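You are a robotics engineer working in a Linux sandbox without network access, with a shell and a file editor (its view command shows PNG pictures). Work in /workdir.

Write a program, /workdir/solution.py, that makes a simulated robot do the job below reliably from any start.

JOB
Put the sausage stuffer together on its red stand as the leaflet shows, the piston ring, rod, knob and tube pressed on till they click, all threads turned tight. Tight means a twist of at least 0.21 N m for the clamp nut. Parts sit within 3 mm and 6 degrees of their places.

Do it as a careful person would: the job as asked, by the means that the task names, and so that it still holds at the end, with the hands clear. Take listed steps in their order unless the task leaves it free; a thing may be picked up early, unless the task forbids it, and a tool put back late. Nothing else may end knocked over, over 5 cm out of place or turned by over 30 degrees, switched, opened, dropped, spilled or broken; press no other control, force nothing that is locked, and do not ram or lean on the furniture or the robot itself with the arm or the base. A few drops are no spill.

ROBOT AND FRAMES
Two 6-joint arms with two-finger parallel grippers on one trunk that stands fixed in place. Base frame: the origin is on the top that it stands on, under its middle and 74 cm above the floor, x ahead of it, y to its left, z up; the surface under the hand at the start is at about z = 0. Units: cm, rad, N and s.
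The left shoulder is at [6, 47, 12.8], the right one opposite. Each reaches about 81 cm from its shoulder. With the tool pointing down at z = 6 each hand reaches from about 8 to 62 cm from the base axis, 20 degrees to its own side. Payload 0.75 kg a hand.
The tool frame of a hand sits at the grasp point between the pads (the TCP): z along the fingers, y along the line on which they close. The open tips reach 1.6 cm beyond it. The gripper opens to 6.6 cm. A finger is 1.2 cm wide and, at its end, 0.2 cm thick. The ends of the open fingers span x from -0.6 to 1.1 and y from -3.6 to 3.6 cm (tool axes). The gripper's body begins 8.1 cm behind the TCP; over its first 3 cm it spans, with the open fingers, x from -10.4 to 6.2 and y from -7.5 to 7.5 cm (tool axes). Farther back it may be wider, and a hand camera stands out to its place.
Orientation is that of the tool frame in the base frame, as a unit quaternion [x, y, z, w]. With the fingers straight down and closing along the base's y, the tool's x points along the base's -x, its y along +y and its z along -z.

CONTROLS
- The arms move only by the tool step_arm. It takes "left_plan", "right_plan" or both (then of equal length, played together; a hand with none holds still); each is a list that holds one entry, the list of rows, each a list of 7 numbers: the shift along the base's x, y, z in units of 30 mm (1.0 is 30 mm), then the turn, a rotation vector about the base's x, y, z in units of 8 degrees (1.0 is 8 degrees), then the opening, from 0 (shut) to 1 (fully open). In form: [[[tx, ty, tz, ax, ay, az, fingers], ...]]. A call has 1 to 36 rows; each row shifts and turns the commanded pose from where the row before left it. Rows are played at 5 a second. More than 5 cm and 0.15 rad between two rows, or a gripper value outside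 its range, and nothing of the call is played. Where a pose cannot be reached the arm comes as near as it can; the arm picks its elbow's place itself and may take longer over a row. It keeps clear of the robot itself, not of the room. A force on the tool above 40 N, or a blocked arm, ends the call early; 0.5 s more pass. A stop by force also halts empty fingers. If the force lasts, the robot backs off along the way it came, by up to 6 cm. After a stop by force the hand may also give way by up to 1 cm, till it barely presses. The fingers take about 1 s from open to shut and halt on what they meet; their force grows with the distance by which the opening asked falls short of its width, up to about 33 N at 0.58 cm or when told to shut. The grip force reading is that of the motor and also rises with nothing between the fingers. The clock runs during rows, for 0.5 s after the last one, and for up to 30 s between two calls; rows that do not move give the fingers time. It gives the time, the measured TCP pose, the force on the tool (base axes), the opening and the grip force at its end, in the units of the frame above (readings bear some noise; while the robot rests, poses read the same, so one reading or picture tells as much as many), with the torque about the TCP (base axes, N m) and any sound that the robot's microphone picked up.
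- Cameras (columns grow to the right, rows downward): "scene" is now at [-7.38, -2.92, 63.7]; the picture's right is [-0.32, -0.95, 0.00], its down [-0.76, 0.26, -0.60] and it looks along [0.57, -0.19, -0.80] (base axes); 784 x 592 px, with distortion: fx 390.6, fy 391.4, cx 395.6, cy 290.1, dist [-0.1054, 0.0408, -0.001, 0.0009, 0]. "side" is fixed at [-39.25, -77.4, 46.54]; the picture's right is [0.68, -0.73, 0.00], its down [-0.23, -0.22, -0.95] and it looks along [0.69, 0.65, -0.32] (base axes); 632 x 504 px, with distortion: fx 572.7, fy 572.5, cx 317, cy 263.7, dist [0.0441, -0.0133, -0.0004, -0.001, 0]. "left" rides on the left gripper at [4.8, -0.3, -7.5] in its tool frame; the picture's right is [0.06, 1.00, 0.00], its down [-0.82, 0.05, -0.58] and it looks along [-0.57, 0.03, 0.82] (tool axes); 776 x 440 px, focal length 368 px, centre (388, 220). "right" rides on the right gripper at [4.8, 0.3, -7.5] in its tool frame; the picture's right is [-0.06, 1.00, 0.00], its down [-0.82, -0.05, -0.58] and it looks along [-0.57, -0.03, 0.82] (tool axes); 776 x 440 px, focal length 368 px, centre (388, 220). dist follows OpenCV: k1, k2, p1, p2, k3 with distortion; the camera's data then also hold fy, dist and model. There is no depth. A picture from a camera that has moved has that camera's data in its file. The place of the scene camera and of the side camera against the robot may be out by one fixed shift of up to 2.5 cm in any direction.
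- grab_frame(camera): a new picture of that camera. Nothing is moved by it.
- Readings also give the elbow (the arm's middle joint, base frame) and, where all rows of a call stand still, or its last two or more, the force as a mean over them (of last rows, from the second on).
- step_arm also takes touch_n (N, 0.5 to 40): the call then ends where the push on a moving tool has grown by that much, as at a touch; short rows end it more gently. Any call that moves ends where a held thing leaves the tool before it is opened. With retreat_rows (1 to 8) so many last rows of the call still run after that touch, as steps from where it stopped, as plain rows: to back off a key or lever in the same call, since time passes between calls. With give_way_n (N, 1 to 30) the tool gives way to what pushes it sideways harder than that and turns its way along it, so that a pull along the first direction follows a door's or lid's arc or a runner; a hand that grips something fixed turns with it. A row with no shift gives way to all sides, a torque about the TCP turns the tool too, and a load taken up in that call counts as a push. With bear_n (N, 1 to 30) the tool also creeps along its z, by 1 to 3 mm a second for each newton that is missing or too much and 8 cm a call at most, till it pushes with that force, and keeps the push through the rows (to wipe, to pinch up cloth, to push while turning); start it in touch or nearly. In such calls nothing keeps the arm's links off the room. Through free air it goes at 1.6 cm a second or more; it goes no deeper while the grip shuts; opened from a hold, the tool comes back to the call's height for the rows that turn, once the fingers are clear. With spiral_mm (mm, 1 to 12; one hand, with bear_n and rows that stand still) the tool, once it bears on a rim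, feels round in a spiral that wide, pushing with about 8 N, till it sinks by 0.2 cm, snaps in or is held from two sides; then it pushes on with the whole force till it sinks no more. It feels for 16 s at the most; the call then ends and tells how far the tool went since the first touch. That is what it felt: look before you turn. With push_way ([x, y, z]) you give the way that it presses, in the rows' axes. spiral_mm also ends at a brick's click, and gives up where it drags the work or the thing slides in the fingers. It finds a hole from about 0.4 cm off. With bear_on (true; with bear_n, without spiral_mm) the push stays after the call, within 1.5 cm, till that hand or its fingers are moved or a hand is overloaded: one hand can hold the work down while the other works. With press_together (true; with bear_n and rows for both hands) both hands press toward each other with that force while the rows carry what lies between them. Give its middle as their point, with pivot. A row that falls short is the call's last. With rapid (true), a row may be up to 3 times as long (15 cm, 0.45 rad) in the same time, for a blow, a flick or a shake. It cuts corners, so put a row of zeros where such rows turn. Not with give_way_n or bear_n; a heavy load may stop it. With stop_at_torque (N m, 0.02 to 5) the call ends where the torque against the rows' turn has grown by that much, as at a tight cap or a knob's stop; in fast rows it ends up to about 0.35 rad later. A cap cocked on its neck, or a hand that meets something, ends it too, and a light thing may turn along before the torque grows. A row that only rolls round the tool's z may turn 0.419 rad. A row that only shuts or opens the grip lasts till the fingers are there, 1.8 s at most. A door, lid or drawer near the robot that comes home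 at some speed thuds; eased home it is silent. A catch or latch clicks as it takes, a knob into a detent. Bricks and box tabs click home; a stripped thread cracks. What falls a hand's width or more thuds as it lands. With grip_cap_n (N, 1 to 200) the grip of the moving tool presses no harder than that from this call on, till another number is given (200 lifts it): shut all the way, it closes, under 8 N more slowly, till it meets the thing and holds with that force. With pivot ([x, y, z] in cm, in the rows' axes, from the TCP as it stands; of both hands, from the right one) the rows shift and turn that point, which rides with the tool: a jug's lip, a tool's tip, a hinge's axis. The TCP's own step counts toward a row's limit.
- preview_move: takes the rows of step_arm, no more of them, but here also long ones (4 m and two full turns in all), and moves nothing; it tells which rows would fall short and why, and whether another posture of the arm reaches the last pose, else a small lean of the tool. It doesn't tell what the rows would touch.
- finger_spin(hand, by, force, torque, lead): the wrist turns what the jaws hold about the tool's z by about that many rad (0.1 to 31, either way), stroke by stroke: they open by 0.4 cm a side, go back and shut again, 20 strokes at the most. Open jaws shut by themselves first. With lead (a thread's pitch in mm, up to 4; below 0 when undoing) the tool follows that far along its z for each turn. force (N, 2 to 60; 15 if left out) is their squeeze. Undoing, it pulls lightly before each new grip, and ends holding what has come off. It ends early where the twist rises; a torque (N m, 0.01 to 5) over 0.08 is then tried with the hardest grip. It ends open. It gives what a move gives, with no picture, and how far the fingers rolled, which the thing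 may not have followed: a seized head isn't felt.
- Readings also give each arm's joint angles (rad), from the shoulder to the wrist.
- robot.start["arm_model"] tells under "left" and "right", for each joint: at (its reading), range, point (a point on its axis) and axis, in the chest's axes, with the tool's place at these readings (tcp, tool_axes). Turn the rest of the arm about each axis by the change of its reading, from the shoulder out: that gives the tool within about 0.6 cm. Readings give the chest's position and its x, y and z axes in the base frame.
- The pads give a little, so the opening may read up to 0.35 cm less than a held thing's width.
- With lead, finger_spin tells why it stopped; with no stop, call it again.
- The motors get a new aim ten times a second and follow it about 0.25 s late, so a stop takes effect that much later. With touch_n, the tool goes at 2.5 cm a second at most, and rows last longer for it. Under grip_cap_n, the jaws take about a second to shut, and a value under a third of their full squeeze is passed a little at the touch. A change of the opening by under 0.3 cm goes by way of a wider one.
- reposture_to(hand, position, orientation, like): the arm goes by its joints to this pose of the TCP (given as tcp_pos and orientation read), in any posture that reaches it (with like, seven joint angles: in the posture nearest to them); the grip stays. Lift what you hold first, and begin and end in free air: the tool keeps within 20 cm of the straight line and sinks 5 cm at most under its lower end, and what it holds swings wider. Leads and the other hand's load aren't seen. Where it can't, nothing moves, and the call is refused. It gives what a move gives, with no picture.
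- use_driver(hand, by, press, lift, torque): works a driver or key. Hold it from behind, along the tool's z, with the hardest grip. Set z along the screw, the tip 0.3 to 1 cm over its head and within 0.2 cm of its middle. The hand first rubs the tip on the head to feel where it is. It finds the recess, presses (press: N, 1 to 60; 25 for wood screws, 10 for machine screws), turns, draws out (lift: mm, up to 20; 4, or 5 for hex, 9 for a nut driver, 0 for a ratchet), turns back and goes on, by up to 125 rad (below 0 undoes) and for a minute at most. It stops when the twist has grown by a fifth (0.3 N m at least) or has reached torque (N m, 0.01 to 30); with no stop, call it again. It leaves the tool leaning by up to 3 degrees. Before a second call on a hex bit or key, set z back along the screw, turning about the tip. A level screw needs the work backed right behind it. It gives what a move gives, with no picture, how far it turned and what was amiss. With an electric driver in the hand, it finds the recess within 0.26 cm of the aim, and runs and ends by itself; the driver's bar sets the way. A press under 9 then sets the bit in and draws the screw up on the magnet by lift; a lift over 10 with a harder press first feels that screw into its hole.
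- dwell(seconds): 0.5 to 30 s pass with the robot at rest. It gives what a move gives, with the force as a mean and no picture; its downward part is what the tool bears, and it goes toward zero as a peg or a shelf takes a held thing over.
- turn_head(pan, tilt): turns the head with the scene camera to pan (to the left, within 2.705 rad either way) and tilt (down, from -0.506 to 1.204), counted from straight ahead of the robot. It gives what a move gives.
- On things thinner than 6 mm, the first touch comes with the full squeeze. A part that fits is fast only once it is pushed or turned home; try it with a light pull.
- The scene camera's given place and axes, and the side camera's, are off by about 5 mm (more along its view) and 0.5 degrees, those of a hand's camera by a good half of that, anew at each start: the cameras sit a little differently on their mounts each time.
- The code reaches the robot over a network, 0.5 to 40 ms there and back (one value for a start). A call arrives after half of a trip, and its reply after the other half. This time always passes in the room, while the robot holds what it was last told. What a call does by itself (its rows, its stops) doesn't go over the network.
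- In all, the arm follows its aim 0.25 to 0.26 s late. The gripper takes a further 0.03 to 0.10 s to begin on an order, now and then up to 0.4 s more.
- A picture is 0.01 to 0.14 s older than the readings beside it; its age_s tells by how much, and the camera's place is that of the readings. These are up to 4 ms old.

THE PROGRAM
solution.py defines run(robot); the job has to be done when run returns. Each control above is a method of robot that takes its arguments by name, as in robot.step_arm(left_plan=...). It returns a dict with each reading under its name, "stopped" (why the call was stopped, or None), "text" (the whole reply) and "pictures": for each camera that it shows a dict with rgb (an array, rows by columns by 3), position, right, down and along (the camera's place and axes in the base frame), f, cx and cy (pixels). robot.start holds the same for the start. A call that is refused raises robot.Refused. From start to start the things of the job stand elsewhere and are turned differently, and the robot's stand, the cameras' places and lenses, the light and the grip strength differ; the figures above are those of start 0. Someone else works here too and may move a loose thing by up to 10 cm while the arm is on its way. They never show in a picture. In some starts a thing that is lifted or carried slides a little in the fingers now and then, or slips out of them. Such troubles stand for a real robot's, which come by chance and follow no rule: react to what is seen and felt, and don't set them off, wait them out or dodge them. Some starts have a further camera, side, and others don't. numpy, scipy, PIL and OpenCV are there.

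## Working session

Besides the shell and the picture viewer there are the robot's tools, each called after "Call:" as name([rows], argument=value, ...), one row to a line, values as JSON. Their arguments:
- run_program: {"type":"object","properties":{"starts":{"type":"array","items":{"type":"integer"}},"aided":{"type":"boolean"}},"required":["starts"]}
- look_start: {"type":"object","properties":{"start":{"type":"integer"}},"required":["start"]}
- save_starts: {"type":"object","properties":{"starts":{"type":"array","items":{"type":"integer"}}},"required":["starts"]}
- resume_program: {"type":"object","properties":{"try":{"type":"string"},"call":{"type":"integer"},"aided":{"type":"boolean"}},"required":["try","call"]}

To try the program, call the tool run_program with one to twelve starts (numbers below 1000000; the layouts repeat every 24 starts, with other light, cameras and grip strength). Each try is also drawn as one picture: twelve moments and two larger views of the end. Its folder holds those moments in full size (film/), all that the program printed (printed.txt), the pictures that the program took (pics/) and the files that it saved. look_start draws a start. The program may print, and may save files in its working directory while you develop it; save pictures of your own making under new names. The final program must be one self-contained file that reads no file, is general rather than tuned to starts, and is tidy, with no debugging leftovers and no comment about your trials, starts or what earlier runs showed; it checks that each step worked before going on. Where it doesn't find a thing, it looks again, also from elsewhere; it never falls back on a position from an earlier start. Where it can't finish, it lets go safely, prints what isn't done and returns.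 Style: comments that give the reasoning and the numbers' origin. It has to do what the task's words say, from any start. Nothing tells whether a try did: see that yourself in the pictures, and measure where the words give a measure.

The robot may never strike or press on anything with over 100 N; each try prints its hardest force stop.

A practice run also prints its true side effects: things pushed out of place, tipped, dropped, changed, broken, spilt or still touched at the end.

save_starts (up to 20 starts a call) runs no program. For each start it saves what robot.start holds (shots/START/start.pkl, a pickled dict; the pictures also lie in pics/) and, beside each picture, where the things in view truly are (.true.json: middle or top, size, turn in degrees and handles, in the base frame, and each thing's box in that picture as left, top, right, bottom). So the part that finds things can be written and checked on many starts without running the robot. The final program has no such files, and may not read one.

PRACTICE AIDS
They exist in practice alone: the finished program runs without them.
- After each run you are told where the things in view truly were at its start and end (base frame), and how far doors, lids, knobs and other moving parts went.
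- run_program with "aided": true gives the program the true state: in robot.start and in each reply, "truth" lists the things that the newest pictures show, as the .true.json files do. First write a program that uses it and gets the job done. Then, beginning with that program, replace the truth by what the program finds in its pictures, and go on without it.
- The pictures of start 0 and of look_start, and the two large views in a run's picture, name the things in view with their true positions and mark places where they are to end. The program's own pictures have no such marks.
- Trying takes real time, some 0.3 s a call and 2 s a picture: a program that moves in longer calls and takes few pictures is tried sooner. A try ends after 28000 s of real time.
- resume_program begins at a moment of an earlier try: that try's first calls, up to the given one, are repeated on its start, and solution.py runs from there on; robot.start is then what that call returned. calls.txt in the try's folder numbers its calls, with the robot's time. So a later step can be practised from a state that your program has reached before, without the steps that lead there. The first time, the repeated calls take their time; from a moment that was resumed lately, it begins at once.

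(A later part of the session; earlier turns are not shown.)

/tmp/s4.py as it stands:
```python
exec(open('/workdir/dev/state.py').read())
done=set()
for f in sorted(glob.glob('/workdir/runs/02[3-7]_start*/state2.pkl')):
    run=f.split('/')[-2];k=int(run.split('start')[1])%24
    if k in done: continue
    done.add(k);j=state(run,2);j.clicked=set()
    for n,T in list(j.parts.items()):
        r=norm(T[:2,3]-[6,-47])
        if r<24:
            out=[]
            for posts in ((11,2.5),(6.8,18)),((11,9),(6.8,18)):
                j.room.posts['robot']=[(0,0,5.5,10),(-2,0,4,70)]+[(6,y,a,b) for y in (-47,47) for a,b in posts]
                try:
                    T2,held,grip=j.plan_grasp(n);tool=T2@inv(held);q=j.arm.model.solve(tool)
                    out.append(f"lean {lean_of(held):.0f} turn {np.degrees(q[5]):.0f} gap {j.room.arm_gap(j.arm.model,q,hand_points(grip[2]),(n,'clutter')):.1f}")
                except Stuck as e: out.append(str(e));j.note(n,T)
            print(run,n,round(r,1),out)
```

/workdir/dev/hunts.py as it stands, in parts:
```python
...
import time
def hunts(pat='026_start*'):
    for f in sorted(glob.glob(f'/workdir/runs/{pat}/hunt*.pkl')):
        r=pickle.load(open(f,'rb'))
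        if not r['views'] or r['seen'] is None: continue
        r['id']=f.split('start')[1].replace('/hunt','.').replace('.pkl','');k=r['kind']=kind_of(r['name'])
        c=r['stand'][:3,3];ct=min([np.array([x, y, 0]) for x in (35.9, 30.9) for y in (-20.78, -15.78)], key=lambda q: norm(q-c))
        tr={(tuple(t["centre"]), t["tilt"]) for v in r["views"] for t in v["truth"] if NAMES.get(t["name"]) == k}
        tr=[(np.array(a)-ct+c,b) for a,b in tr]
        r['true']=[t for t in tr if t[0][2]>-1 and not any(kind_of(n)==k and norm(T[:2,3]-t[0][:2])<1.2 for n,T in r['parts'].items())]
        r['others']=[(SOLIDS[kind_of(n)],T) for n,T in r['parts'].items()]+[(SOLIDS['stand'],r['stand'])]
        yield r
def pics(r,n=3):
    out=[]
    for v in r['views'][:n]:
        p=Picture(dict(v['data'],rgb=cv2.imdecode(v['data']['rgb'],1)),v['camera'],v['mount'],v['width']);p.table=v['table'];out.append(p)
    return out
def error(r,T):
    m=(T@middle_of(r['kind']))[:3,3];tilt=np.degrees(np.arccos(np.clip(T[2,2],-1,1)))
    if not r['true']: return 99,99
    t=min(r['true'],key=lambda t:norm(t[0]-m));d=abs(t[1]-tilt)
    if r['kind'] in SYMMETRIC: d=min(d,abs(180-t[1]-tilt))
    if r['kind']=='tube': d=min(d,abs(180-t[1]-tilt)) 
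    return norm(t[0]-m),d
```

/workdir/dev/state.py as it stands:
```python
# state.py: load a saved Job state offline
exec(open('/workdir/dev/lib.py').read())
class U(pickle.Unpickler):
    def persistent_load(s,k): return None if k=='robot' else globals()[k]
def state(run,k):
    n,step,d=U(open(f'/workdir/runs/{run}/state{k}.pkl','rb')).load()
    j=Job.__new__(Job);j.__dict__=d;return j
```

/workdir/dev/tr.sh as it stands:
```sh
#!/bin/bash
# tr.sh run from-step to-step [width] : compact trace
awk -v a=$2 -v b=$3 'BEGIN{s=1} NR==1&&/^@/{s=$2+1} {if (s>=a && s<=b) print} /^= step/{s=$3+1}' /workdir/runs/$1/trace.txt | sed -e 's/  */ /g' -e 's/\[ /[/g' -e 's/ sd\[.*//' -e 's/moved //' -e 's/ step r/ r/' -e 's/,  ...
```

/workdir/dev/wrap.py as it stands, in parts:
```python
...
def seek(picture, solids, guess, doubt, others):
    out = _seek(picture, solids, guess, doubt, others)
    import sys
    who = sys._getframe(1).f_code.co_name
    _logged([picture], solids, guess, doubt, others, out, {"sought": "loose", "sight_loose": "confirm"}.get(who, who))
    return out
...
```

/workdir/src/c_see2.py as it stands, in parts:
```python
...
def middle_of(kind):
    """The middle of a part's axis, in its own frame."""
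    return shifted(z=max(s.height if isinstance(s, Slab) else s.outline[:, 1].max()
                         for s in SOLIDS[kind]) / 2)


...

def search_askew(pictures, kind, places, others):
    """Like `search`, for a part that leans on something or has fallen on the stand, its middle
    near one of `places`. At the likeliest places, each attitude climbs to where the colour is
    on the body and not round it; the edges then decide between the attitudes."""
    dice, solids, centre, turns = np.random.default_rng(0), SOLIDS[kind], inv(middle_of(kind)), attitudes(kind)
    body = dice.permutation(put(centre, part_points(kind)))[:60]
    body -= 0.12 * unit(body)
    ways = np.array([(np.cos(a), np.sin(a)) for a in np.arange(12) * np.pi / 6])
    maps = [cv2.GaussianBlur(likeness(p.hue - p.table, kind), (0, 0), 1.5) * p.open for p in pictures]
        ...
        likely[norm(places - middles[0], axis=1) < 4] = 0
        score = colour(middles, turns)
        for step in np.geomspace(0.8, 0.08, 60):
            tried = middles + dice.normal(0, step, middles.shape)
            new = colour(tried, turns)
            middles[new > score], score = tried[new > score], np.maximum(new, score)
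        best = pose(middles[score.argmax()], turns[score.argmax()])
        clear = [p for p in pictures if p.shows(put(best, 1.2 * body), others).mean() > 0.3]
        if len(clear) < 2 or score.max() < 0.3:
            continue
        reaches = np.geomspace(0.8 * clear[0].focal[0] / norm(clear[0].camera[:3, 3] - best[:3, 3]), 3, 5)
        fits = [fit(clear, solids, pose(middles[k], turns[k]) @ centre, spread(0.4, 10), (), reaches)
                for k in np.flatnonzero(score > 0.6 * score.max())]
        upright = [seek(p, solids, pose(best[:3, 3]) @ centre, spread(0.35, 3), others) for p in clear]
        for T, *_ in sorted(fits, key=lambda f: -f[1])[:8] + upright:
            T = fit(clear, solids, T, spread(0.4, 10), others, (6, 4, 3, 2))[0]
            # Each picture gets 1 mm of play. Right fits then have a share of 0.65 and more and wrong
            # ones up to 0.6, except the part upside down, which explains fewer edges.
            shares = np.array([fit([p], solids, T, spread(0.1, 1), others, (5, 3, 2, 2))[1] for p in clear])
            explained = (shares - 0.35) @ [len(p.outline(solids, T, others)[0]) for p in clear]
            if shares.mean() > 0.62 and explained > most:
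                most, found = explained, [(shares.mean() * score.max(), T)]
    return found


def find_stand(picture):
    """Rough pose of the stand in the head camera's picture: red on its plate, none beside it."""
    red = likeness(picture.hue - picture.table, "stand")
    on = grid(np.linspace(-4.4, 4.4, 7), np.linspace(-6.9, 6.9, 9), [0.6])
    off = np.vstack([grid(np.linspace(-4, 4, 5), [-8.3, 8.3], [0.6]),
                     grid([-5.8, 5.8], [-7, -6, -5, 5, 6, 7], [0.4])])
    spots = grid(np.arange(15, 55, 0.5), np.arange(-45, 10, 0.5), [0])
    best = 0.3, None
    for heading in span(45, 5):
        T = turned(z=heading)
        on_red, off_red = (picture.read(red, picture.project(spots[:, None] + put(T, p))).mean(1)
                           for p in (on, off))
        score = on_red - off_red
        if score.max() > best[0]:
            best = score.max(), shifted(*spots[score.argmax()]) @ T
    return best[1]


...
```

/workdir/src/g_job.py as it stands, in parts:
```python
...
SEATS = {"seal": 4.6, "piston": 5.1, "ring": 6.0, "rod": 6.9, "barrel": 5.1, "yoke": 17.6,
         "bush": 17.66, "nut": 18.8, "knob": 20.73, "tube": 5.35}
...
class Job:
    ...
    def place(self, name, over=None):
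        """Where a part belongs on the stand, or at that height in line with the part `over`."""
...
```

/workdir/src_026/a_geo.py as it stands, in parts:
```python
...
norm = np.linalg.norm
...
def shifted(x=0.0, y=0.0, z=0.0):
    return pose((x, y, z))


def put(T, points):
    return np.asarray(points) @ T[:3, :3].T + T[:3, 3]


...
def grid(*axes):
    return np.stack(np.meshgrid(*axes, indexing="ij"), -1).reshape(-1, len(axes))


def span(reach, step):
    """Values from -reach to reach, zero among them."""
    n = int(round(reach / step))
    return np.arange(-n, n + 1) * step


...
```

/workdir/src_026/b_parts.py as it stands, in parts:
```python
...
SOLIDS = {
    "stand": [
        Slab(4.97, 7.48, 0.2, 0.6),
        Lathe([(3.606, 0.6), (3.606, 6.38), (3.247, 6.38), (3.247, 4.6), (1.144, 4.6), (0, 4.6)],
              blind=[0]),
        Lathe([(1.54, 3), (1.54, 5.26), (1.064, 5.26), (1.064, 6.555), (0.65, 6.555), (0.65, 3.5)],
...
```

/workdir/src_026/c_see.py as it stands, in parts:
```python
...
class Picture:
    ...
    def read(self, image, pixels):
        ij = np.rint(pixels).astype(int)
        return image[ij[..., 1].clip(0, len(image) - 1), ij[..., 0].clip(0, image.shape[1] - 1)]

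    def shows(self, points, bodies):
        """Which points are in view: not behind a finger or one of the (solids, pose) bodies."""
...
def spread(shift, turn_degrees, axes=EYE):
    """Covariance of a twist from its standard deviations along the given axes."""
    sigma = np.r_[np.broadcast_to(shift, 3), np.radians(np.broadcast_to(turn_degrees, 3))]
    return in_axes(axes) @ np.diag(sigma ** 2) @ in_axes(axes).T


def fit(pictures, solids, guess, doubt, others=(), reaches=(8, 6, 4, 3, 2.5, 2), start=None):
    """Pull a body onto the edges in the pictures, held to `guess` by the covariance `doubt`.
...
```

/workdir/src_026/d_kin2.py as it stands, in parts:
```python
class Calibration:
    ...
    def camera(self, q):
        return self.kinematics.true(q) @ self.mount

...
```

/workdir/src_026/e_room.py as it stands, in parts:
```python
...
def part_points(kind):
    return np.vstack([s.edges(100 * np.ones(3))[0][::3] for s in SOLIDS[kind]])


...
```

```bash
cd /workdir && sed -i 's/j.clicked=set()/j.clicked=set();j.failed_grasps=[]/' /tmp/s4.py && python /tmp/s4.py;  dev/tr.sh 024_start105 3 3 200 | grep -v "fit " | sed -n 31,42p; grep -c . /dev/null; for r in runs/02[3-7]_start{105,129,9}; do [ -d $r ] && echo $r; done
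```

```text
023_start100 seal 19.7 ['lean 0 turn -2 gap 5.0', 'lean 0 turn -2 gap 2.8']
023_start105 seal 14.0 ['lean -5 turn -4 gap 1.9', 'lean -5 turn -4 gap 1.1']
023_start105 ring 18.8 ['lean 0 turn -3 gap 1.5', 'lean 0 turn -3 gap 1.5']
024_start101 seal 16.3 ['lean 0 turn 7 gap 3.5', 'lean -5 turn 5 gap 1.6']
024_start102 seal 15.0 ['lean 0 turn -1 gap 2.3', 'lean -5 turn -1 gap 1.5']
024_start102 ring 23.5 ['lean 0 turn -13 gap 1.5', 'lean 0 turn -13 gap 1.5']
024_start103 seal 19.5 ['lean 0 turn -3 gap 3.8', 'lean 0 turn -3 gap 2.6']
024_start104 seal 18.7 ['lean 0 turn -3 gap 3.2', 'lean 0 turn -3 gap 1.7']
024_start107 yoke 20.3 ['lean 0 turn 64 gap 3.9', 'lean 0 turn 64 gap 1.9']
024_start107 seal 20.4 ['lean 0 turn 6 gap 4.3', 'lean 0 turn 6 gap 3.5']
024_start108 yoke 20.4 ['lean 0 turn 12 gap 5.0', 'lean 0 turn 12 gap 3.4']
024_start108 seal 16.7 ['lean 0 turn 4 gap 4.0', 'lean -5 turn 4 gap 1.4']
024_start110 seal 17.9 ['lean 0 turn -4 gap 5.0', 'lean 0 turn -34 gap 1.5']
024_start111 yoke 23.9 ['lean 0 turn 44 gap 3.6', 'lean 0 turn 44 gap 3.6']
024_start111 seal 16.7 ['lean 0 turn -2 gap 3.9', 'lean 0 turn -2 gap 1.3']
025_start112 yoke 23.8 ['lean 0 turn -28 gap 4.5', 'lean 0 turn -28 gap 4.5']
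025_start112 seal 21.0 ['lean 0 turn -6 gap 4.3', 'lean 0 turn -6 gap 4.0']
025_start113 yoke 22.3 ['lean 0 turn 51 gap 2.6', 'lean 0 turn 51 gap 2.6']
025_start113 seal 19.3 ['lean 0 turn 5 gap 3.5', 'lean 0 turn 5 gap 2.3']
025_start114 yoke 19.7 ['lean 0 turn 16 gap 4.9', 'lean 0 turn 16 gap 2.8']
025_start114 seal 18.5 ['lean 0 turn 1 gap 4.6', 'lean 0 turn 1 gap 1.6']
025_start115 yoke 22.2 ['lean 0 turn -88 gap 5.0', 'lean 0 turn -88 gap 3.7']
025_start115 seal 19.5 ['lean 0 turn 2 gap 4.9', 'lean 0 turn 2 gap 2.6']
025_start116 seal 20.8 ['lean 0 turn -7 gap 3.1', 'lean 0 turn -7 gap 3.1']
025_start117 seal 16.7 ['lean 0 turn 1 gap 3.6', 'lean 0 turn 1 gap 1.3']
025_start118 yoke 22.1 ['lean 0 turn 46 gap 2.8', 'lean 0 turn 46 gap 2.8']
025_start118 seal 18.7 ['lean 0 turn 3 gap 4.3', 'lean 0 turn 3 gap 1.8']
025_start119 seal 21.0 ['lean 0 turn 3 gap 4.5', 'lean 0 turn 3 gap 4.0']
026_start120 yoke 20.0 ['lean 0 turn 63 gap 2.5', 'lean 0 turn 63 gap 1.5']
026_start121 yoke 21.0 ['lean 0 turn 52 gap 2.5', 'lean 0 turn 52 gap 2.5']
026_start121 seal 21.7 ['lean 0 turn -7 gap 3.0', 'lean 0 turn -7 gap 3.0']
026_start122 yoke 17.5 ['lean 0 turn 76 gap 1.9', 'lean -35 turn 30 gap 1.6']
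026_start122 seal 23.5 ['lean 0 turn 2 gap 4.7', 'lean 0 turn 2 gap 4.7']
026_start123 seal 15.5 ['lean 0 turn -4 gap 2.7', 'lean 0 turn -4 gap 1.3']
026_start123 ring 24.0 ['lean 0 turn -15 gap 1.9', 'lean 0 turn -15 gap 1.9']
 #53 t86.7 r4 p[9.59 -33.87 4.38] F[-0.5 -0.1 5.7] Mz0.02 q6 -0.073 w6.61 g0.2 
 #54 t88.0 r4 p[9.69 -33.79 4.5] F[1.5 0.5 7.9] Mz0.03 q6 -0.066 w6.61 g0.0 
 settled [-1.07 -0.43 0.72]
 #55 t89.0 r2 p[9.79 -33.78 3.65] F[-0.5 1.6 6.7] Mz0.0 q6 -0.08 w6.61 g0.1 
 #56 t90.5 r2 p[9.78 -33.81 3.6] F[-0.4 1.5 0.1] Mz-0.06 q6 -0.08 w5.83 g25.0 
 #57 t91.6 r3 p[9.79 -33.6 6.14] F[-1.4 1.0 -8.5] Mz-0.02 q6 -0.087 w5.83 g24.9 
> bring [4.5]
 #58 pic truth [(seal [-20.6 -17.62 4.5] 0 88.0) (believed [-20.48 -17.7 4.48])]
 #59 t97.8 r22 p[30.86 -16.03 19.75] F[0.7 2.1 5.9] Mz0.04 q6 -0.079 w5.83 g24.6 
 #60 t98.5 r1 p[30.76 -16.12 20.09] F[0.6 -1.0 -8.3] Mz0.02 q6 -0.075 w5.83 g24.5 
 settled [0.21 -0.99 1.73]
 #61 t101.5 r12 p[30.86 -16.08 10.94] F[2.3 2.2 5.6] Mz0.0 q6 -0.079 w5.83 g24.6 
0
runs/023_start105
runs/024_start105
runs/026_start129
```

```bash
cd /workdir && grep -h "out of reach, appr" runs/027_start138/trace.txt runs/027_start136/trace.txt runs/024_start105/trace.txt | sed -e 's/ F\[.*g[0-9.]* / /' | cut -c1-330 | sed -n '1,8p;48,58p'; dev/tr.sh 027_start138 10 10 170 | grep -v "fit " | sed -n '/#286/,/#305/p'
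```

```text
  #279 t495.6 step r24  p[18.34, -46.53, 9.54] right hand out of reach, approached as far as the arm can: row 24 (row 24: the arm would meet the robot's body; short by 2.6 cm and 0.017 rad)
  #281 t496.7 step r3  p[18.09, -46.56, 9.54] right hand out of reach, approached as far as the arm can: row 2 (row 2: the arm would meet the robot's body; short by 1.1 cm and 0.017 rad)
  #289 t511.4 step r13  p[9.77, -45.15, 31.87] right hand out of reach, approached as far as the arm can: row 3 (row 3: joint 5 at its end (1 is at the shoulder); short by 3.1 cm and 0.087 rad)
  #291 t512.8 step r22  p[9.83, -45.03, 31.94] right hand out of reach, approached as far as the arm can: row 3 (row 3: joint 5 at its end (1 is at the shoulder); short by 1.3 cm and 0.105 rad)
  #293 t516.3 step r34  p[9.84, -45.01, 32.03] right hand out of reach, approached as far as the arm can: row 3 (row 3: joint 5 at its end (1 is at the shoulder); short by 1.6 cm and 0.122 rad)
  #295 t518.3 step r25  p[9.8, -44.91, 32.17] right hand out of reach, approached as far as the arm can: row 3 (row 3: joint 5 at its end (1 is at the shoulder); short by 1.0 cm and 0.087 rad)
  #297 t519.7 step r14  p[9.86, -44.85, 32.32] right hand out of reach, approached as far as the arm can: row 3 (row 3: joint 5 at its end (1 is at the shoulder); short by 2.8 cm and 0.07 rad)
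  #299 t523.7 step r21  p[9.64, -31.24, 32.03] right hand out of reach, approached as far as the arm can: row 16 (row 16: joint 6 at its end (1 is at the shoulder); short by 0.4 cm and 0.035 rad)
  #333 t499.7 step r2  p[19.57, -37.24, 4.39] right hand out of reach, approached as far as the arm can: row 2 (row 2: the arm would meet the robot's body; short by 1.0 cm and 0.0 rad)
  #334 t500.9 step r4  p[19.63, -37.42, 4.4] right hand out of reach, approached as far as the arm can: row 3 (row 3: the arm would meet the robot's body; short by 0.3 cm and 0.0 rad)
  #346 t525.9 step r3  p[18.93, -37.5, 5.77] right hand out of reach, approached as far as the arm can: row 2 (row 2: the arm would meet the robot's body; short by 0.5 cm and 0.0 rad)
  #393 t612.3 step r2  p[19.28, -37.71, 5.06] right hand out of reach, approached as far as the arm can: row 2 (row 2: the arm would meet the robot's body; short by 1.0 cm and 0.0 rad)
  #396 t616.3 step r4  p[19.24, -37.62, 4.99] right hand out of reach, approached as far as the arm can: row 3 (row 3: the arm would meet the robot's body; short by 0.3 cm and 0.0 rad)
  #400 t621.5 step r4  p[19.31, -37.5, 4.78] right hand out of reach, approached as far as the arm can: row 3 (row 3: the arm would meet the robot's body; short by 0.3 cm and 0.0 rad)
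  #409 t642.5 step r3  p[18.54, -37.6, 6.18] right hand out of reach, approached as far as the arm can: row 3 (row 3: the arm would meet the robot's body; short by 1.2 cm and 0.0 rad)
  #410 t643.6 step r4  p[18.63, -37.37, 6.2] right hand out of reach, approached as far as the arm can: row 3 (row 3: the arm would meet the robot's body; short by 0.4 cm and 0.017 rad)
  #453 t724.6 step r3  p[18.59, -38.0, 7.08] right hand out of reach, approached as far as the arm can: row 2 (row 2: the arm would meet the robot's body; short by 1.2 cm and 0.0 rad)
  #39 t66.7 step r2  p[9.83, -33.79, 4.42] right hand out of reach, approached as far as the arm can: row 2 (row 2: the arm would meet the robot's body; short by 0.5 cm and 0.0 rad)
 #286 t503.4 r4 p[18.29 -46.48 9.78] F[0.9 -1.0 5.4] Mz-0.04 q6 2.93 w4.4 g0.2 
mount nut 1: something is in the hands way
> hunt [nut 1]
 #287 t509.9 r29 p[9.48 -45.2 31.09] F[2.1 -0.7 -6.0] Mz0.03 q6 0.278 w6.59 g0.0 
 #288 pic truth [(nut [-17.7 2.38 0.8] 0 11.0) (nut [-12.7 -31.52 1.4] 90 102.0)]
 #289 t511.4 r13 p[9.77 -45.15 31.87] F[-3.6 -0.1 -10.4] Mz0.02 q6 0.265 w6.59 g0.1 right hand out of reach approached as far as the arm can: row 3 (row 3: joint 5 at its
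 #290 pic truth [(nut [-17.7 2.38 0.8] 0 11.0) (nut [-12.7 -31.52 1.4] 90 102.0)]
 #291 t512.8 r22 p[9.83 -45.03 31.94] F[-2.3 -3.2 -9.7] Mz0.02 q6 0.309 w6.59 g0.1 right hand out of reach approached as far as the arm can: row 3 (row 3: joint 5 at its 
 #292 pic truth [(nut [-17.7 2.38 0.8] 0 11.0) (nut [-12.7 -31.52 1.4] 90 102.0)]
 search nut in 3: 0.77[19.6 -47.9 1.4]z-0.0 0.31[19.1 -48.1 1.6]z-1.0 0.27[18.8 -48. 0.6]z0.7
HUNT nut 1 3 views truth ([-19.1 3.0 0.8] 0) ([-14.1 -30.9 1.4] 90) found [-13.5 -31.6 1.4] 90
> pick [nut 1 2.5]
 #293 t516.3 r34 p[9.84 -45.01 32.03] F[-1.4 -1.6 -5.3] Mz-0.02 q6 0.309 w4.4 g0.0 right hand out of reach approached as far as the arm can: row 3 (row 3: joint 5 at its 
 #294 pic truth [(nut [-17.7 2.38 0.8] 0 11.0) (nut [-12.7 -31.52 1.4] 90 102.0)]
mount nut 1: a pose is out of reach
> hunt [nut 1]
 #295 t518.3 r25 p[9.8 -44.91 32.17] F[-3.5 1.4 -8.8] Mz-0.08 q6 0.267 w6.59 g0.1 right hand out of reach approached as far as the arm can: row 3 (row 3: joint 5 at its e
 #296 pic truth [(nut [-17.7 2.38 0.8] 0 11.0) (nut [-12.7 -31.52 1.4] 90 102.0)]
 #297 t519.7 r14 p[9.86 -44.85 32.32] F[-3.2 -3.3 -9.3] Mz0.0 q6 0.264 w6.59 g0.0 right hand out of reach approached as far as the arm can: row 3 (row 3: joint 5 at its e
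 #298 pic truth [(nut [-17.7 2.38 0.8] 0 11.0) (nut [-12.7 -31.52 1.4] 90 102.0)]
 #299 t523.7 r21 p[9.64 -31.24 32.03] F[4.0 3.8 7.1] Mz0.84 q6 2.974 w6.59 g0.1 right hand out of reach approached as far as the arm can: row 16 (row 16: joint 6 at its e
 #300 pic truth [(nut [-17.7 2.38 0.8] 0 11.0) (nut [-12.7 -31.52 1.4] 90 102.0)]
 search nut in 3: 0.32[17.8 -48.3 1.4]z0.0 0.29[19.1 -48. 1.6]z-1.0 0.22[19.5 -48.2 -0. ]z1.0
 askew nut in 3: 0.48[19.6 -47.8 1.4]z-0.00
HUNT nut 1 3 views truth ([-19.1 3.0 0.8] 0) ([-14.1 -30.9 1.4] 90) found [-13.5 -31.6 1.4] 90
> pick [nut 1 2.5]
 #301 t538.4 r18 p[9.76 -31.3 31.88] F[3.0 -0.6 -2.3] Mz0.74 q6 2.974 w4.4 g0.0 right hand out of reach approached as far as the arm can: row 3 (row 3: joint 6 at its end
 #302 pic truth [(nut [-17.7 2.38 0.8] 0 11.0) (nut [-12.7 -31.52 1.4] 90 102.0)]
mount nut 1: the nut 1 has been moved
> hunt [nut 1]
 #303 t541.7 r26 p[3.99 -20.04 51.45] F[1.8 -6.9 -19.1] Mz-0.05 q6 2.478 w6.59 g0.0 right hand out of reach approached as far as the arm can: row 11 (row 11: joint 5 at i
 #304 pic truth [(nut [-17.7 2.38 0.8] 0 11.0) (nut [-12.7 -31.52 1.4] 90 102.0)]
 #305 t543.1 r27 p[3.91 -19.87 51.57] F[1.9 -4.3 -5.1] Mz0.11 q6 2.478 w6.59 g0.1 right hand out of reach approached as far as the arm can: row 3 (row 3: joint 5 at its e
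```

```bash
cd /workdir && cat > /tmp/t9.py <<'E'
exec(open('/workdir/dev/hunts.py').read())
def seat_of(r):
    j=Job.__new__(Job);j.arm=type('A',(),{})();j.arm.calibration=type('C',(),{})();j.arm.calibration.stand=r['stand'];return j.place(r['name'])
seen=set()
for i,r in enumerate(list(hunts('026_start*'))+list(hunts('027_start*'))):
    if i%2!=int(sys.argv[1]): continue
    if not r['true']: continue
    key=(r['id'].split('.')[0],r['name'],tuple(np.round(r['true'][0][0],0)))
    if key in seen: continue
    seen.add(key)
    home=seat_of(r);so=SOLIDS[r['kind']];body=put(home,part_points(r['kind']))
    P=[p for p in pics(r,6) if p.shows(body,r['others']).mean()>0.3]
    P=sorted(P,key=lambda p:norm(p.camera[:3,3]-home[:3,3]))[:3]
    if len(P)<2: continue
    best=(0,None,0)
    for p in P:
        T=seek(p,so,home@shifted(z=.3),spread([.2,.2,.4],1),r['others'])[0]
        T=fit(P,so,T,spread(.2,3),r['others'],(6,4,3,2))[0]
        sh=np.array([fit([p],so,T,spread(.1,1),r['others'],(5,3,2,2))[1] for p in P])
        if sh.mean()>best[0]: best=sh.mean(),T,sh
    e=error(r,best[1]);m=(home@middle_of(r['kind']))[:3,3]
    t=min(r['true'],key=lambda t:norm(t[0]-m))
    print(r['id'],r['name'],len(P),'true off home',(t[0]-m).round(1),t[1],'share',round(best[0],2),best[2],'err',np.round(e,1),flush=True)
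E
(python /tmp/t9.py 0 > /tmp/o0 & python /tmp/t9.py 1 > /tmp/o1; wait); cat /tmp/o0 /tmp/o1 | sort -k2,2 | cut -c1-120
```

```text
125.4 bush 2 true off home [ -3.2  11.  -17.7] 0 share 0.21 [0.22 0.2 ] err [20.7  3.6]
130.5 bush 3 true off home [ 0.   0.1 -9.2] 0 share 0.21 [0.28 0.23 0.12] err [10.5  3. ]
141.10 bush 3 true off home [ 10.1  -1.7 -17.6] 3 share 0.42 [0.47 0.49 0.29] err [19.9  1.6]
141.11 bush 3 true off home [ 10.1  -1.7 -17.6] 3 share 0.44 [0.52 0.4  0.41] err [20.   0.6]
120.1 knob 2 true off home [-27.9   9.3 -20.4] 61 share 0.32 [0.29 0.35] err [36.2 59.3]
121.6 knob 3 true off home [0.  0.1 0.1] 0 share 0.85 [0.94 0.81 0.81] err [0.1 1. ]
122.8 knob 2 true off home [  6.6   0.3 -20.7] 0 share 0.13 [0.18 0.08] err [21.6  3.4]
126.10 knob 3 true off home [-0.1  0.1  0.1] 0 share 0.54 [1.   0.32 0.29] err [0.1 0.5]
127.7 knob 3 true off home [  0.    0.2 -12.3] 0 share 0.29 [0.47 0.06 0.34] err [13.   0.8]
129.7 knob 2 true off home [  0.    0.1 -16.1] 0 share 0.19 [0.27 0.11] err [16.3  1.3]
131.8 knob 3 true off home [  8.5   7.5 -20.2] 97 share 0.26 [0.2  0.16 0.42] err [22.6 95.2]
134.6 knob 3 true off home [-0.1 -0.3  0.5] 11 share 0.81 [0.82 0.82 0.78] err [0.1 2.2]
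121.4 nut 1 3 true off home [ 0.1 -0.   0.7] 0 share 0.87 [0.87 0.86 0.89] err [0.1 0.6]
122.7 nut 2 3 true off home [ -5.3  21.2 -18.8] 0 share 0.21 [0.11 0.44 0.08] err [29.5  1. ]
124.6 nut 1 3 true off home [ 0.  -0.   0.7] 0 share 0.83 [0.78 0.87 0.83] err [0.1 0.9]
124.7 nut 2 3 true off home [-0.  -0.   0.7] 0 share 0.89 [0.85 0.85 0.96] err [0.1 0.6]
125.5 nut 1 3 true off home [-0.4  2.8 -1.2] 180 share 0.39 [0.4  0.35 0.41] err [  2.8 176.6]
125.6 nut 2 3 true off home [-0.6 -8.  -1.2] 180 share 0.22 [0.23 0.16 0.27] err [  8.  178.9]
127.5 nut 1 3 true off home [-0.1 -0.1  1.3] 15 share 0.83 [0.77 0.88 0.86] err [0.1 2.9]
130.7 nut 2 2 true off home [ -5.6   4.3 -18.8] 0 share 0.28 [0.14 0.42] err [20.8  3.5]
131.6 nut 1 3 true off home [-26.    6.  -18.8] 180 share 0.3 [0.3  0.34 0.27] err [ 33.  178.4]
131.7 nut 2 3 true off home [ 1.2 -0.1  0.6] 90 share 0.36 [0.47 0.36 0.25] err [ 1.  88.1]
143.4 nut 1 2 true off home [  7.6  12.1 -18.2] 90 share 0.28 [0.21 0.35] err [23.  85.9]
143.8 nut 2 3 true off home [ 1.1 -0.7  0.6] 90 share 0.36 [0.22 0.61 0.26] err [ 0.9 83.3]
122.2 piston 3 true off home [-9.6  3.9 -5.1] 180 share 0.3 [0.24 0.32 0.32] err [ 11.2 177.5]
123.1 piston 3 true off home [0.  0.1 0. ] 0 share 0.84 [0.82 0.87 0.84] err [0.1 0.4]
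124.2 piston 3 true off home [-8.4 12.2 -5. ] 121 share 0.32 [0.28 0.33 0.34] err [ 15.2 118.8]
127.1 piston 3 true off home [ 0.2 -0.1  0. ] 0 share 0.86 [0.86 0.88 0.83] err [0.1 0.9]
129.1 piston 3 true off home [-10.5 -13.8  -4.5] 105 share 0.4 [0.39 0.43 0.36] err [ 17.1 101.3]
130.2 piston 3 true off home [-0.2 -0.   0. ] 0 share 0.86 [0.87 0.89 0.83] err [0.  0.9]
134.2 piston 3 true off home [ 0.1 -0.1  0. ] 0 share 0.84 [0.86 0.81 0.86] err [0.1 3.1]
136.2 piston 3 true off home [-0.2  0.2  0. ] 0 share 0.9 [0.92 0.87 0.92] err [0.1 0.6]
140.2 piston 3 true off home [ 0.2 -0.2  0. ] 0 share 0.79 [0.83 0.78 0.76] err [0.2 1.1]
141.3 piston 3 true off home [-0.1 -0.   0. ] 0 share 0.79 [0.8  0.82 0.74] err [0.2 1.3]
143.1 piston 3 true off home [ 0.  -0.1  0. ] 0 share 0.84 [0.86 0.81 0.86] err [0.1 1. ]
122.3 ring 3 true off home [ 1.1  0.4 -0.2] 151 share 0.62 [0.52 0.56 0.78] err [ 0.5 14.8]
124.3 ring 2 true off home [  8.6 -11.1  -5.9] 180 share 0.52 [0.64 0.4 ] err [15.8  6.3]
125.2 ring 2 true off home [  9.2 -20.7  -5.9] 0 share 0.89 [0.88 0.89] err [23.2  0.9]
126.3 ring 2 true off home [  1.5 -20.3  -5.4] 169 share 0.82 [0.83 0.81] err [20.9  8.8]
126.4 ring 2 true off home [  1.5 -20.3  -5.4] 169 share 0.9 [0.96 0.83] err [20.9 10.6]
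129.2 ring 3 true off home [ 0.  -0.  -0.8] 0 share 0.81 [0.82 0.81 0.81] err [0.1 2. ]
138.2 ring 3 true off home [0.1 1.3 1.6] 28 share 0.71 [0.75 0.75 0.65] err [ 2.6 25.8]
138.3 ring 2 true off home [-11.9   8.6  -3.7] 90 share 0.62 [0.55 0.68] err [15.1 88.6]
142.1 ring 3 true off home [0.  0.1 0.2] 0 share 0.88 [0.88 0.88 0.89] err [0.  0.7]
142.2 ring 3 true off home [0.  0.1 0.2] 0 share 0.89 [0.87 0.9  0.9 ] err [0.  1.8]
141.6 rod 3 true off home [  9.  -22.   -6.1] 4 share 0.22 [0.15 0.33 0.17] err [24.2  2.9]
141.7 rod 3 true off home [-10.5   1.3 -13.8] 90 share 0.27 [0.21 0.36 0.23] err [17.6 88.6]
124.1 seal 3 true off home [-0.9  1.8  1.9] 180 share 0.45 [0.53 0.35 0.48] err [1.7 3.4]
126.1 seal 2 true off home [ -8.5 -16.6  -4.6] 180 share 0.45 [0.39 0.51] err [19.3  1. ]
130.1 seal 2 true off home [ 11.9 -14.7  -4.6] 0 share 0.58 [0.65 0.51] err [19.7  4.3]
131.1 seal 2 true off home [ 8.1 -2.3 -4.6] 0 share 0.51 [0.61 0.41] err [10.4  4.6]
132.1 seal 3 true off home [-2.2 -8.1 -4. ] 167 share 0.52 [0.51 0.56 0.49] err [10.   6.8]
133.1 seal 3 true off home [ 6.9  0.4 -4.1] 10 share 0.56 [0.7  0.48 0.49] err [9.  6.3]
133.2 seal 3 true off home [ 6.9  0.4 -4.1] 10 share 0.56 [0.55 0.62 0.52] err [8.1 4.7]
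135.1 seal 3 true off home [0.  0.1 0.1] 0 share 0.97 [0.98 0.96 0.96] err [0.1 1.1]
135.2 seal 3 true off home [0.  0.1 0.1] 0 share 0.94 [0.95 0.91 0.97] err [0.1 1.7]
137.1 seal 3 true off home [ 0.  -0.   0.1] 0 share 0.96 [0.94 0.96 0.97] err [0.2 3. ]
137.2 seal 3 true off home [ 0.  -0.   0.1] 0 share 0.98 [0.99 0.98 0.95] err [0.2 1.7]
138.1 seal 3 true off home [-5.7 12.1 -4.6] 180 share 0.42 [0.27 0.44 0.57] err [15.6  3.3]
139.1 seal 3 true off home [ 0.  -0.   0.1] 0 share 0.97 [0.98 0.98 0.95] err [0.2 1.4]
139.2 seal 3 true off home [ 0.  -0.   0.1] 0 share 0.96 [0.95 0.98 0.95] err [0.2 1.1]
140.1 seal 3 true off home [15.4 -3.5 -3.1] 151 share 0.47 [0.44 0.46 0.52] err [16.  27.8]
141.2 seal 3 true off home [ -7.5 -21.4  -3. ] 21 share 0.53 [0.53 0.48 0.56] err [22.9 19. ]
121.7 tube 3 true off home [-3.8 -1.8 -1.8] 95 share 0.27 [0.23 0.31 0.26] err [4.3 2.1]
122.9 tube 3 true off home [-6.5 12.4 -1.8] 95 share 0.25 [0.26 0.23 0.27] err [14.2  4.7]
124.9 tube 3 true off home [-3.3 -0.8 -1.8] 95 share 0.3 [0.33 0.28 0.29] err [3.6 0.5]
125.8 tube 2 true off home [  7.7 -19.7  -1.8] 95 share 0.12 [0.02 0.22] err [21.1  4.4]
126.12 tube 3 true off home [6.2 4.8 1.1] 57 share 0.19 [0.12 0.18 0.27] err [ 8.2 24.4]
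127.8 tube 3 true off home [-3.9 -1.2 -1.8] 95 share 0.21 [0.23 0.26 0.13] err [4.3 3. ]
128.2 tube 2 true off home [ -6.8 -22.2  -1.8] 95 share 0.33 [0.47 0.2 ] err [23.4  3.1]
129.8 tube 3 true off home [-2.  -4.3 -1.8] 95 share 0.18 [0.14 0.2  0.2 ] err [5.2 1.8]
134.7 tube 3 true off home [-1.7 -0.8 -1.8] 95 share 0.63 [0.58 0.58 0.71] err [1.5 3.9]
121.1 yoke 3 true off home [-12.4  -3.1 -17.6] 180 share 0.27 [0.2  0.39 0.22] err [21.9  0.8]
122.4 yoke 2 true off home [-11.4   0.7 -17.6] 180 share 0.29 [0.29 0.29] err [20.   1.3]
123.3 yoke 3 true off home [-0.1  0.3  3.2] 0 share 0.24 [0.2  0.11 0.41] err [ 2.6 10. ]
124.4 yoke 3 true off home [0.2 0.1 2.3] 13 share 0.42 [0.26 0.58 0.43] err [0.5 3.1]
125.3 yoke 3 true off home [-14.2  -3.2 -16.2] 90 share 0.23 [0.3  0.25 0.14] err [21.9 86.3]
126.5 yoke 2 true off home [-15.8   1.1 -17.6] 0 share 0.19 [0.11 0.27] err [22.6  2.4]
127.3 yoke 3 true off home [-21.4 -11.1 -17.6] 0 share 0.21 [0.1  0.11 0.4 ] err [29.6  2.3]
129.3 yoke 3 true off home [ 11.6   1.4 -14.9] 23 share 0.22 [0.45 0.13 0.08] err [19.7 22.3]
130.4 yoke 3 true off home [-19.    3.9 -17.6] 0 share 0.25 [0.49 0.13 0.13] err [26.9  2.3]
132.4 yoke 3 true off home [0.7 0.1 2.8] 38 share 0.48 [0.51 0.64 0.27] err [ 0.6 29.1]
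132.5 yoke 3 true off home [0.7 0.1 2.8] 38 share 0.47 [0.51 0.26 0.64] err [ 0.6 29.4]
134.3 yoke 2 true off home [  9.9   8.3 -17.6] 0 share 0.12 [0.11 0.13] err [22.   1.8]
141.8 yoke 3 true off home [ 0. -0. -0.] 0 share 0.85 [0.72 0.92 0.9 ] err [0.1 1.2]
141.9 yoke 3 true off home [ 0. -0. -0.] 0 share 0.74 [0.76 0.74 0.72] err [0.2 1.6]
```

```bash
cd /workdir && cat > /tmp/t10.py <<'E'
exec(open('/workdir/dev/hunts.py').read())
src=open('/workdir/src/c_see2.py').read()
src=src[src.index('def search_askew'):src.index('def find_stand')].replace("            if shares.mean() > 0.62","            if shares.mean()>0.55: print('   ',round(score.max(),2),shares,round(explained),np.round(error(r,T),1))\n            if shares.mean() > 0.62").replace("        if len(clear) < 2","        print('  spot',np.round(error(r,best@centre),1),round(score.max(),2),len(clear))\n        if len(clear) < 2")
exec(src)
def places_of(r):
    x,y=r['seen'];c=r['stand']
    places=np.vstack([grid(x+span(16,.8),y+span(16,.8),[.7,1.5,2.5,3.5]),put(c,grid(span(5,.8),span(8,.8),SEATS[r['kind']]+np.arange(0,5,.8)))])
    return places[places[:,0]<r['foot']]
for r in hunts('027_start1[34][0135]'):
    if r['id'] in ('133.1','140.1','141.2','135.1'):
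        P=pics(r);print(r['id'],r['true'],r['seen']);out=search_askew(P,r['kind'],places_of(r),r['others']);print([m for m,T in out])
E
python /tmp/t10.py
```

```text
133.1 [(array([ 43.14, -16.33,   0.7 ]), 10)] [ 43.28 -19.51]
  spot [ 2.8 57.5] 0.41 3
    0.41 [0.79 0.8  0.86] 238 [0.2 1.5]
  spot [ 1.8 80. ] 0.41 3
    0.41 [0.8  0.8  0.86] 239 [0.2 1.4]
    0.41 [0.77 0.61 0.84] 163 [0.5 7.3]
    0.41 [0.64 0.31 0.79] 99 [ 1.5 29.2]
    0.41 [0.78 0.79 0.85] 235 [0.2 1.5]
  spot [ 2.3 80. ] 0.42 3
    0.42 [0.78 0.79 0.86] 235 [0.2 2.6]
  spot [ 1.8 80. ] 0.4 3
    0.4 [0.8  0.81 0.85] 240 [0.2 1.8]
  spot [ 4.5 57.5] 0.38 3
[np.float64(0.3280777516594355)]
135.1 [(array([ 31.85, -16.06,   4.9 ]), 0)] [ 31.89 -16.12]
  spot [ 3.  67.5] 0.36 3
  spot [ 2.7 67.5] 0.35 3
    0.35 [0.65 0.61 0.7 ] 166 [ 0.5 12.8]
  spot [ 2.2 67.5] 0.34 3
    0.34 [0.62 0.41 0.63] 42 [ 1.8 56.2]
    0.34 [0.77 0.44 0.66] 72 [ 1.2 54.7]
  spot [ 1.2 22.5] 0.33 3
    0.33 [0.96 0.99 0.99] 295 [0.1 1.1]
    0.33 [0.96 0.99 0.99] 295 [0.1 1.1]
    0.33 [0.96 0.99 0.99] 287 [0.1 1.2]
  spot [ 1.5 45. ] 0.36 3
[np.float64(0.32444248371563644)]
140.1 [(array([ 46.93, -19.5 ,   1.7 ]), 151)] [ 30.58 -30.05]
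  spot [ 1.1 61. ] 0.26 1
  spot [ 3.3 16. ] 0.24 1
  spot [ 1.9 16. ] 0.25 1
  spot [ 2.8 16. ] 0.24 1
  spot [13.3 61. ] 0.21 3
[]
141.2 [(array([ 22.88, -37.16,   1.8 ]), 21)] [ 29.55 -23.02]
  spot [ 2.8 46.5] 0.42 2
    0.42 [0.75 0.97] 97 [0.4 0.8]
    0.42 [0.75 0.98] 99 [0.4 0.9]
    0.42 [0.38 0.88] 56 [ 1.5 32. ]
    0.42 [0.34 0.86] 51 [ 1.5 30.6]
    0.42 [0.81 0.72] 78 [0.7 7.1]
  spot [ 2.1 69. ] 0.37 2
  spot [ 2.8 46.5] 0.42 2
    0.42 [0.81 0.72] 78 [0.7 7.1]
  spot [ 3.5 46.5] 0.36 2
  spot [ 2.5 46.5] 0.37 2
    0.37 [0.84 0.44] 53 [1.4 4.6]
[np.float64(0.3615900684146761)]
```

```bash
cd /workdir && cat > /tmp/t11.py <<'E'
exec(open('/workdir/dev/hunts.py').read())
src=open('/workdir/src/c_see2.py').read()
src=src[src.index('def search_askew'):src.index('def find_stand')].replace("[(shares.mean() * score.max(), T)]","[((shares.mean(), score.max()), T)]")
exec(src)
def places_of(r,xy):
    x,y=xy;c=r['stand']
    places=np.vstack([grid(x+span(16,.8),y+span(16,.8),[.7,1.5,2.5,3.5]),put(c,grid(span(5,.8),span(8,.8),SEATS[r['kind']]+np.arange(0,5,.8)))])
    return places[places[:,0]<r['foot']]
seen=set();i=0
for r in list(hunts('026_start*'))+list(hunts('027_start*')):
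    key=(r['id'].split('.')[0],r['name'],tuple(np.round(r['true'][0][0],0)) if r['true'] else 0)
    if key in seen: continue
    seen.add(key);i+=1
    if i%2!=int(sys.argv[1]) or len(r['views'])<2: continue
    A=pics(r,27)
    for k in range(0,len(A)-1,3):
        if k>0 and len(A)<20: break
        P=A[k:k+3];p=P[0];ray=p.camera[:3,:3]@[0,-.2,1];xy=(p.camera[:3,3]-ray*p.camera[2,3]/ray[2])[:2]
        for (s,c),T in search_askew(P,r['kind'],places_of(r,xy),r['others']):
            e=error(r,T);print("OK " if e[0]<1 and e[1]<12 else "BAD",f"{s:.2f} {c:.2f}",r['id'],k,r['name'],np.round(e,1),T[:3,3].round(0),flush=True)
E
(timeout 560 python /tmp/t11.py 0 > /tmp/o0 & timeout 560 python /tmp/t11.py 1 > /tmp/o1; wait); cat /tmp/o0 /tmp/o1 | grep BAD | sort; cat /tmp/o0 /tmp/o1 | grep OK | awk '{print $2*$3, $0}' | sort -n | head -24; cat /tmp/o0 /tmp/o1 | grep -c OK; tail -qn1 /tmp/o0 /tmp/o1
```

```text
BAD 0.65 0.62 125.5 0 nut 1 [  0.5 178.5] [ 31. -19.  17.]
BAD 0.66 0.33 131.8 0 knob [ 9.1 45.2] [ 40. -17.   0.]
BAD 0.68 0.62 122.9 0 tube [15.7  3.8] [33. -9.  2.]
BAD 0.78 0.43 122.7 0 nut 2 [ 24.7 100. ] [ 37. -19.   4.]
BAD 0.85 0.74 131.4 0 yoke [ 0.5 14.8] [ 18. -31.   0.]
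BAD 0.87 0.85 132.3 0 piston [1.1 1.2] [ 17. -10.   0.]
0.3069 OK  0.93 0.33 135.1 12 seal [0.1 0.4] [ 32. -16.   5.]
0.3136 OK  0.98 0.32 135.1 3 seal [0.1 1.2] [ 32. -16.   5.]
0.3154 OK  0.83 0.38 133.1 3 seal [0.2 3.7] [ 43. -16.   0.]
0.3234 OK  0.98 0.33 135.1 0 seal [0.1 1.1] [ 32. -16.   5.]
0.3264 OK  0.96 0.34 139.1 0 seal [0.2 2.2] [ 31. -15.   5.]
0.3444 OK  0.82 0.42 133.1 0 seal [0.2 1.4] [ 43. -16.   0.]
0.3588 OK  0.92 0.39 137.1 3 seal [0.3 8.5] [ 32. -15.   5.]
0.3612 OK  0.86 0.42 124.1 0 seal [0.1 2.2] [ 35. -19.   6.]
0.372 OK  0.93 0.40 139.1 3 seal [0.1 1. ] [ 31. -15.   5.]
0.384 OK  0.96 0.40 137.1 0 seal [0.2 2.1] [ 32. -15.   5.]
0.4089 OK  0.87 0.47 143.4 0 nut 1 [0.2 1.4] [43. -9.  1.]
0.4128 OK  0.96 0.43 130.5 0 bush [0.1 0.3] [ 36. -16.   8.]
0.4131 OK  0.81 0.51 143.2 0 bush [0.2 0.4] [44. -6.  1.]
0.4615 OK  0.65 0.71 143.8 0 nut 2 [0.4 2.1] [ 39. -12.  20.]
0.4628 OK  0.89 0.52 126.10 0 knob [0.1 0.5] [ 36. -15.  21.]
0.4704 OK  0.84 0.56 121.6 0 knob [0.1 0.7] [ 32. -16.  21.]
0.4806 OK  0.89 0.54 132.1 0 seal [0.4 2. ] [ 35. -31.   1.]
0.492 OK  0.82 0.60 129.2 0 ring [0.1 3.4] [ 31. -16.   5.]
0.4928 OK  0.77 0.64 131.7 0 nut 2 [0.1 0.3] [ 37. -11.  20.]
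0.5015 OK  0.85 0.59 138.1 0 seal [0.2 1.5] [27. -4. -0.]
0.51 OK  0.85 0.60 123.1 0 piston [0.  1.2] [ 36. -22.   5.]
0.513 OK  0.90 0.57 134.4 0 nut 2 [0.1 8.3] [ 25. -34.   0.]
0.522 OK  0.87 0.60 141.5 0 ring [0.1 1.7] [ 39. -31.   0.]
0.5394 OK  0.87 0.62 122.3 0 ring [0.1 1.2] [ 38. -21.   6.]
95
OK  0.65 0.71 143.8 0 nut 2 [0.4 2.1] [ 39. -12.  20.]
OK  0.81 0.87 140.3 0 yoke [0.2 2.8] [ 16. -11.   0.]
```

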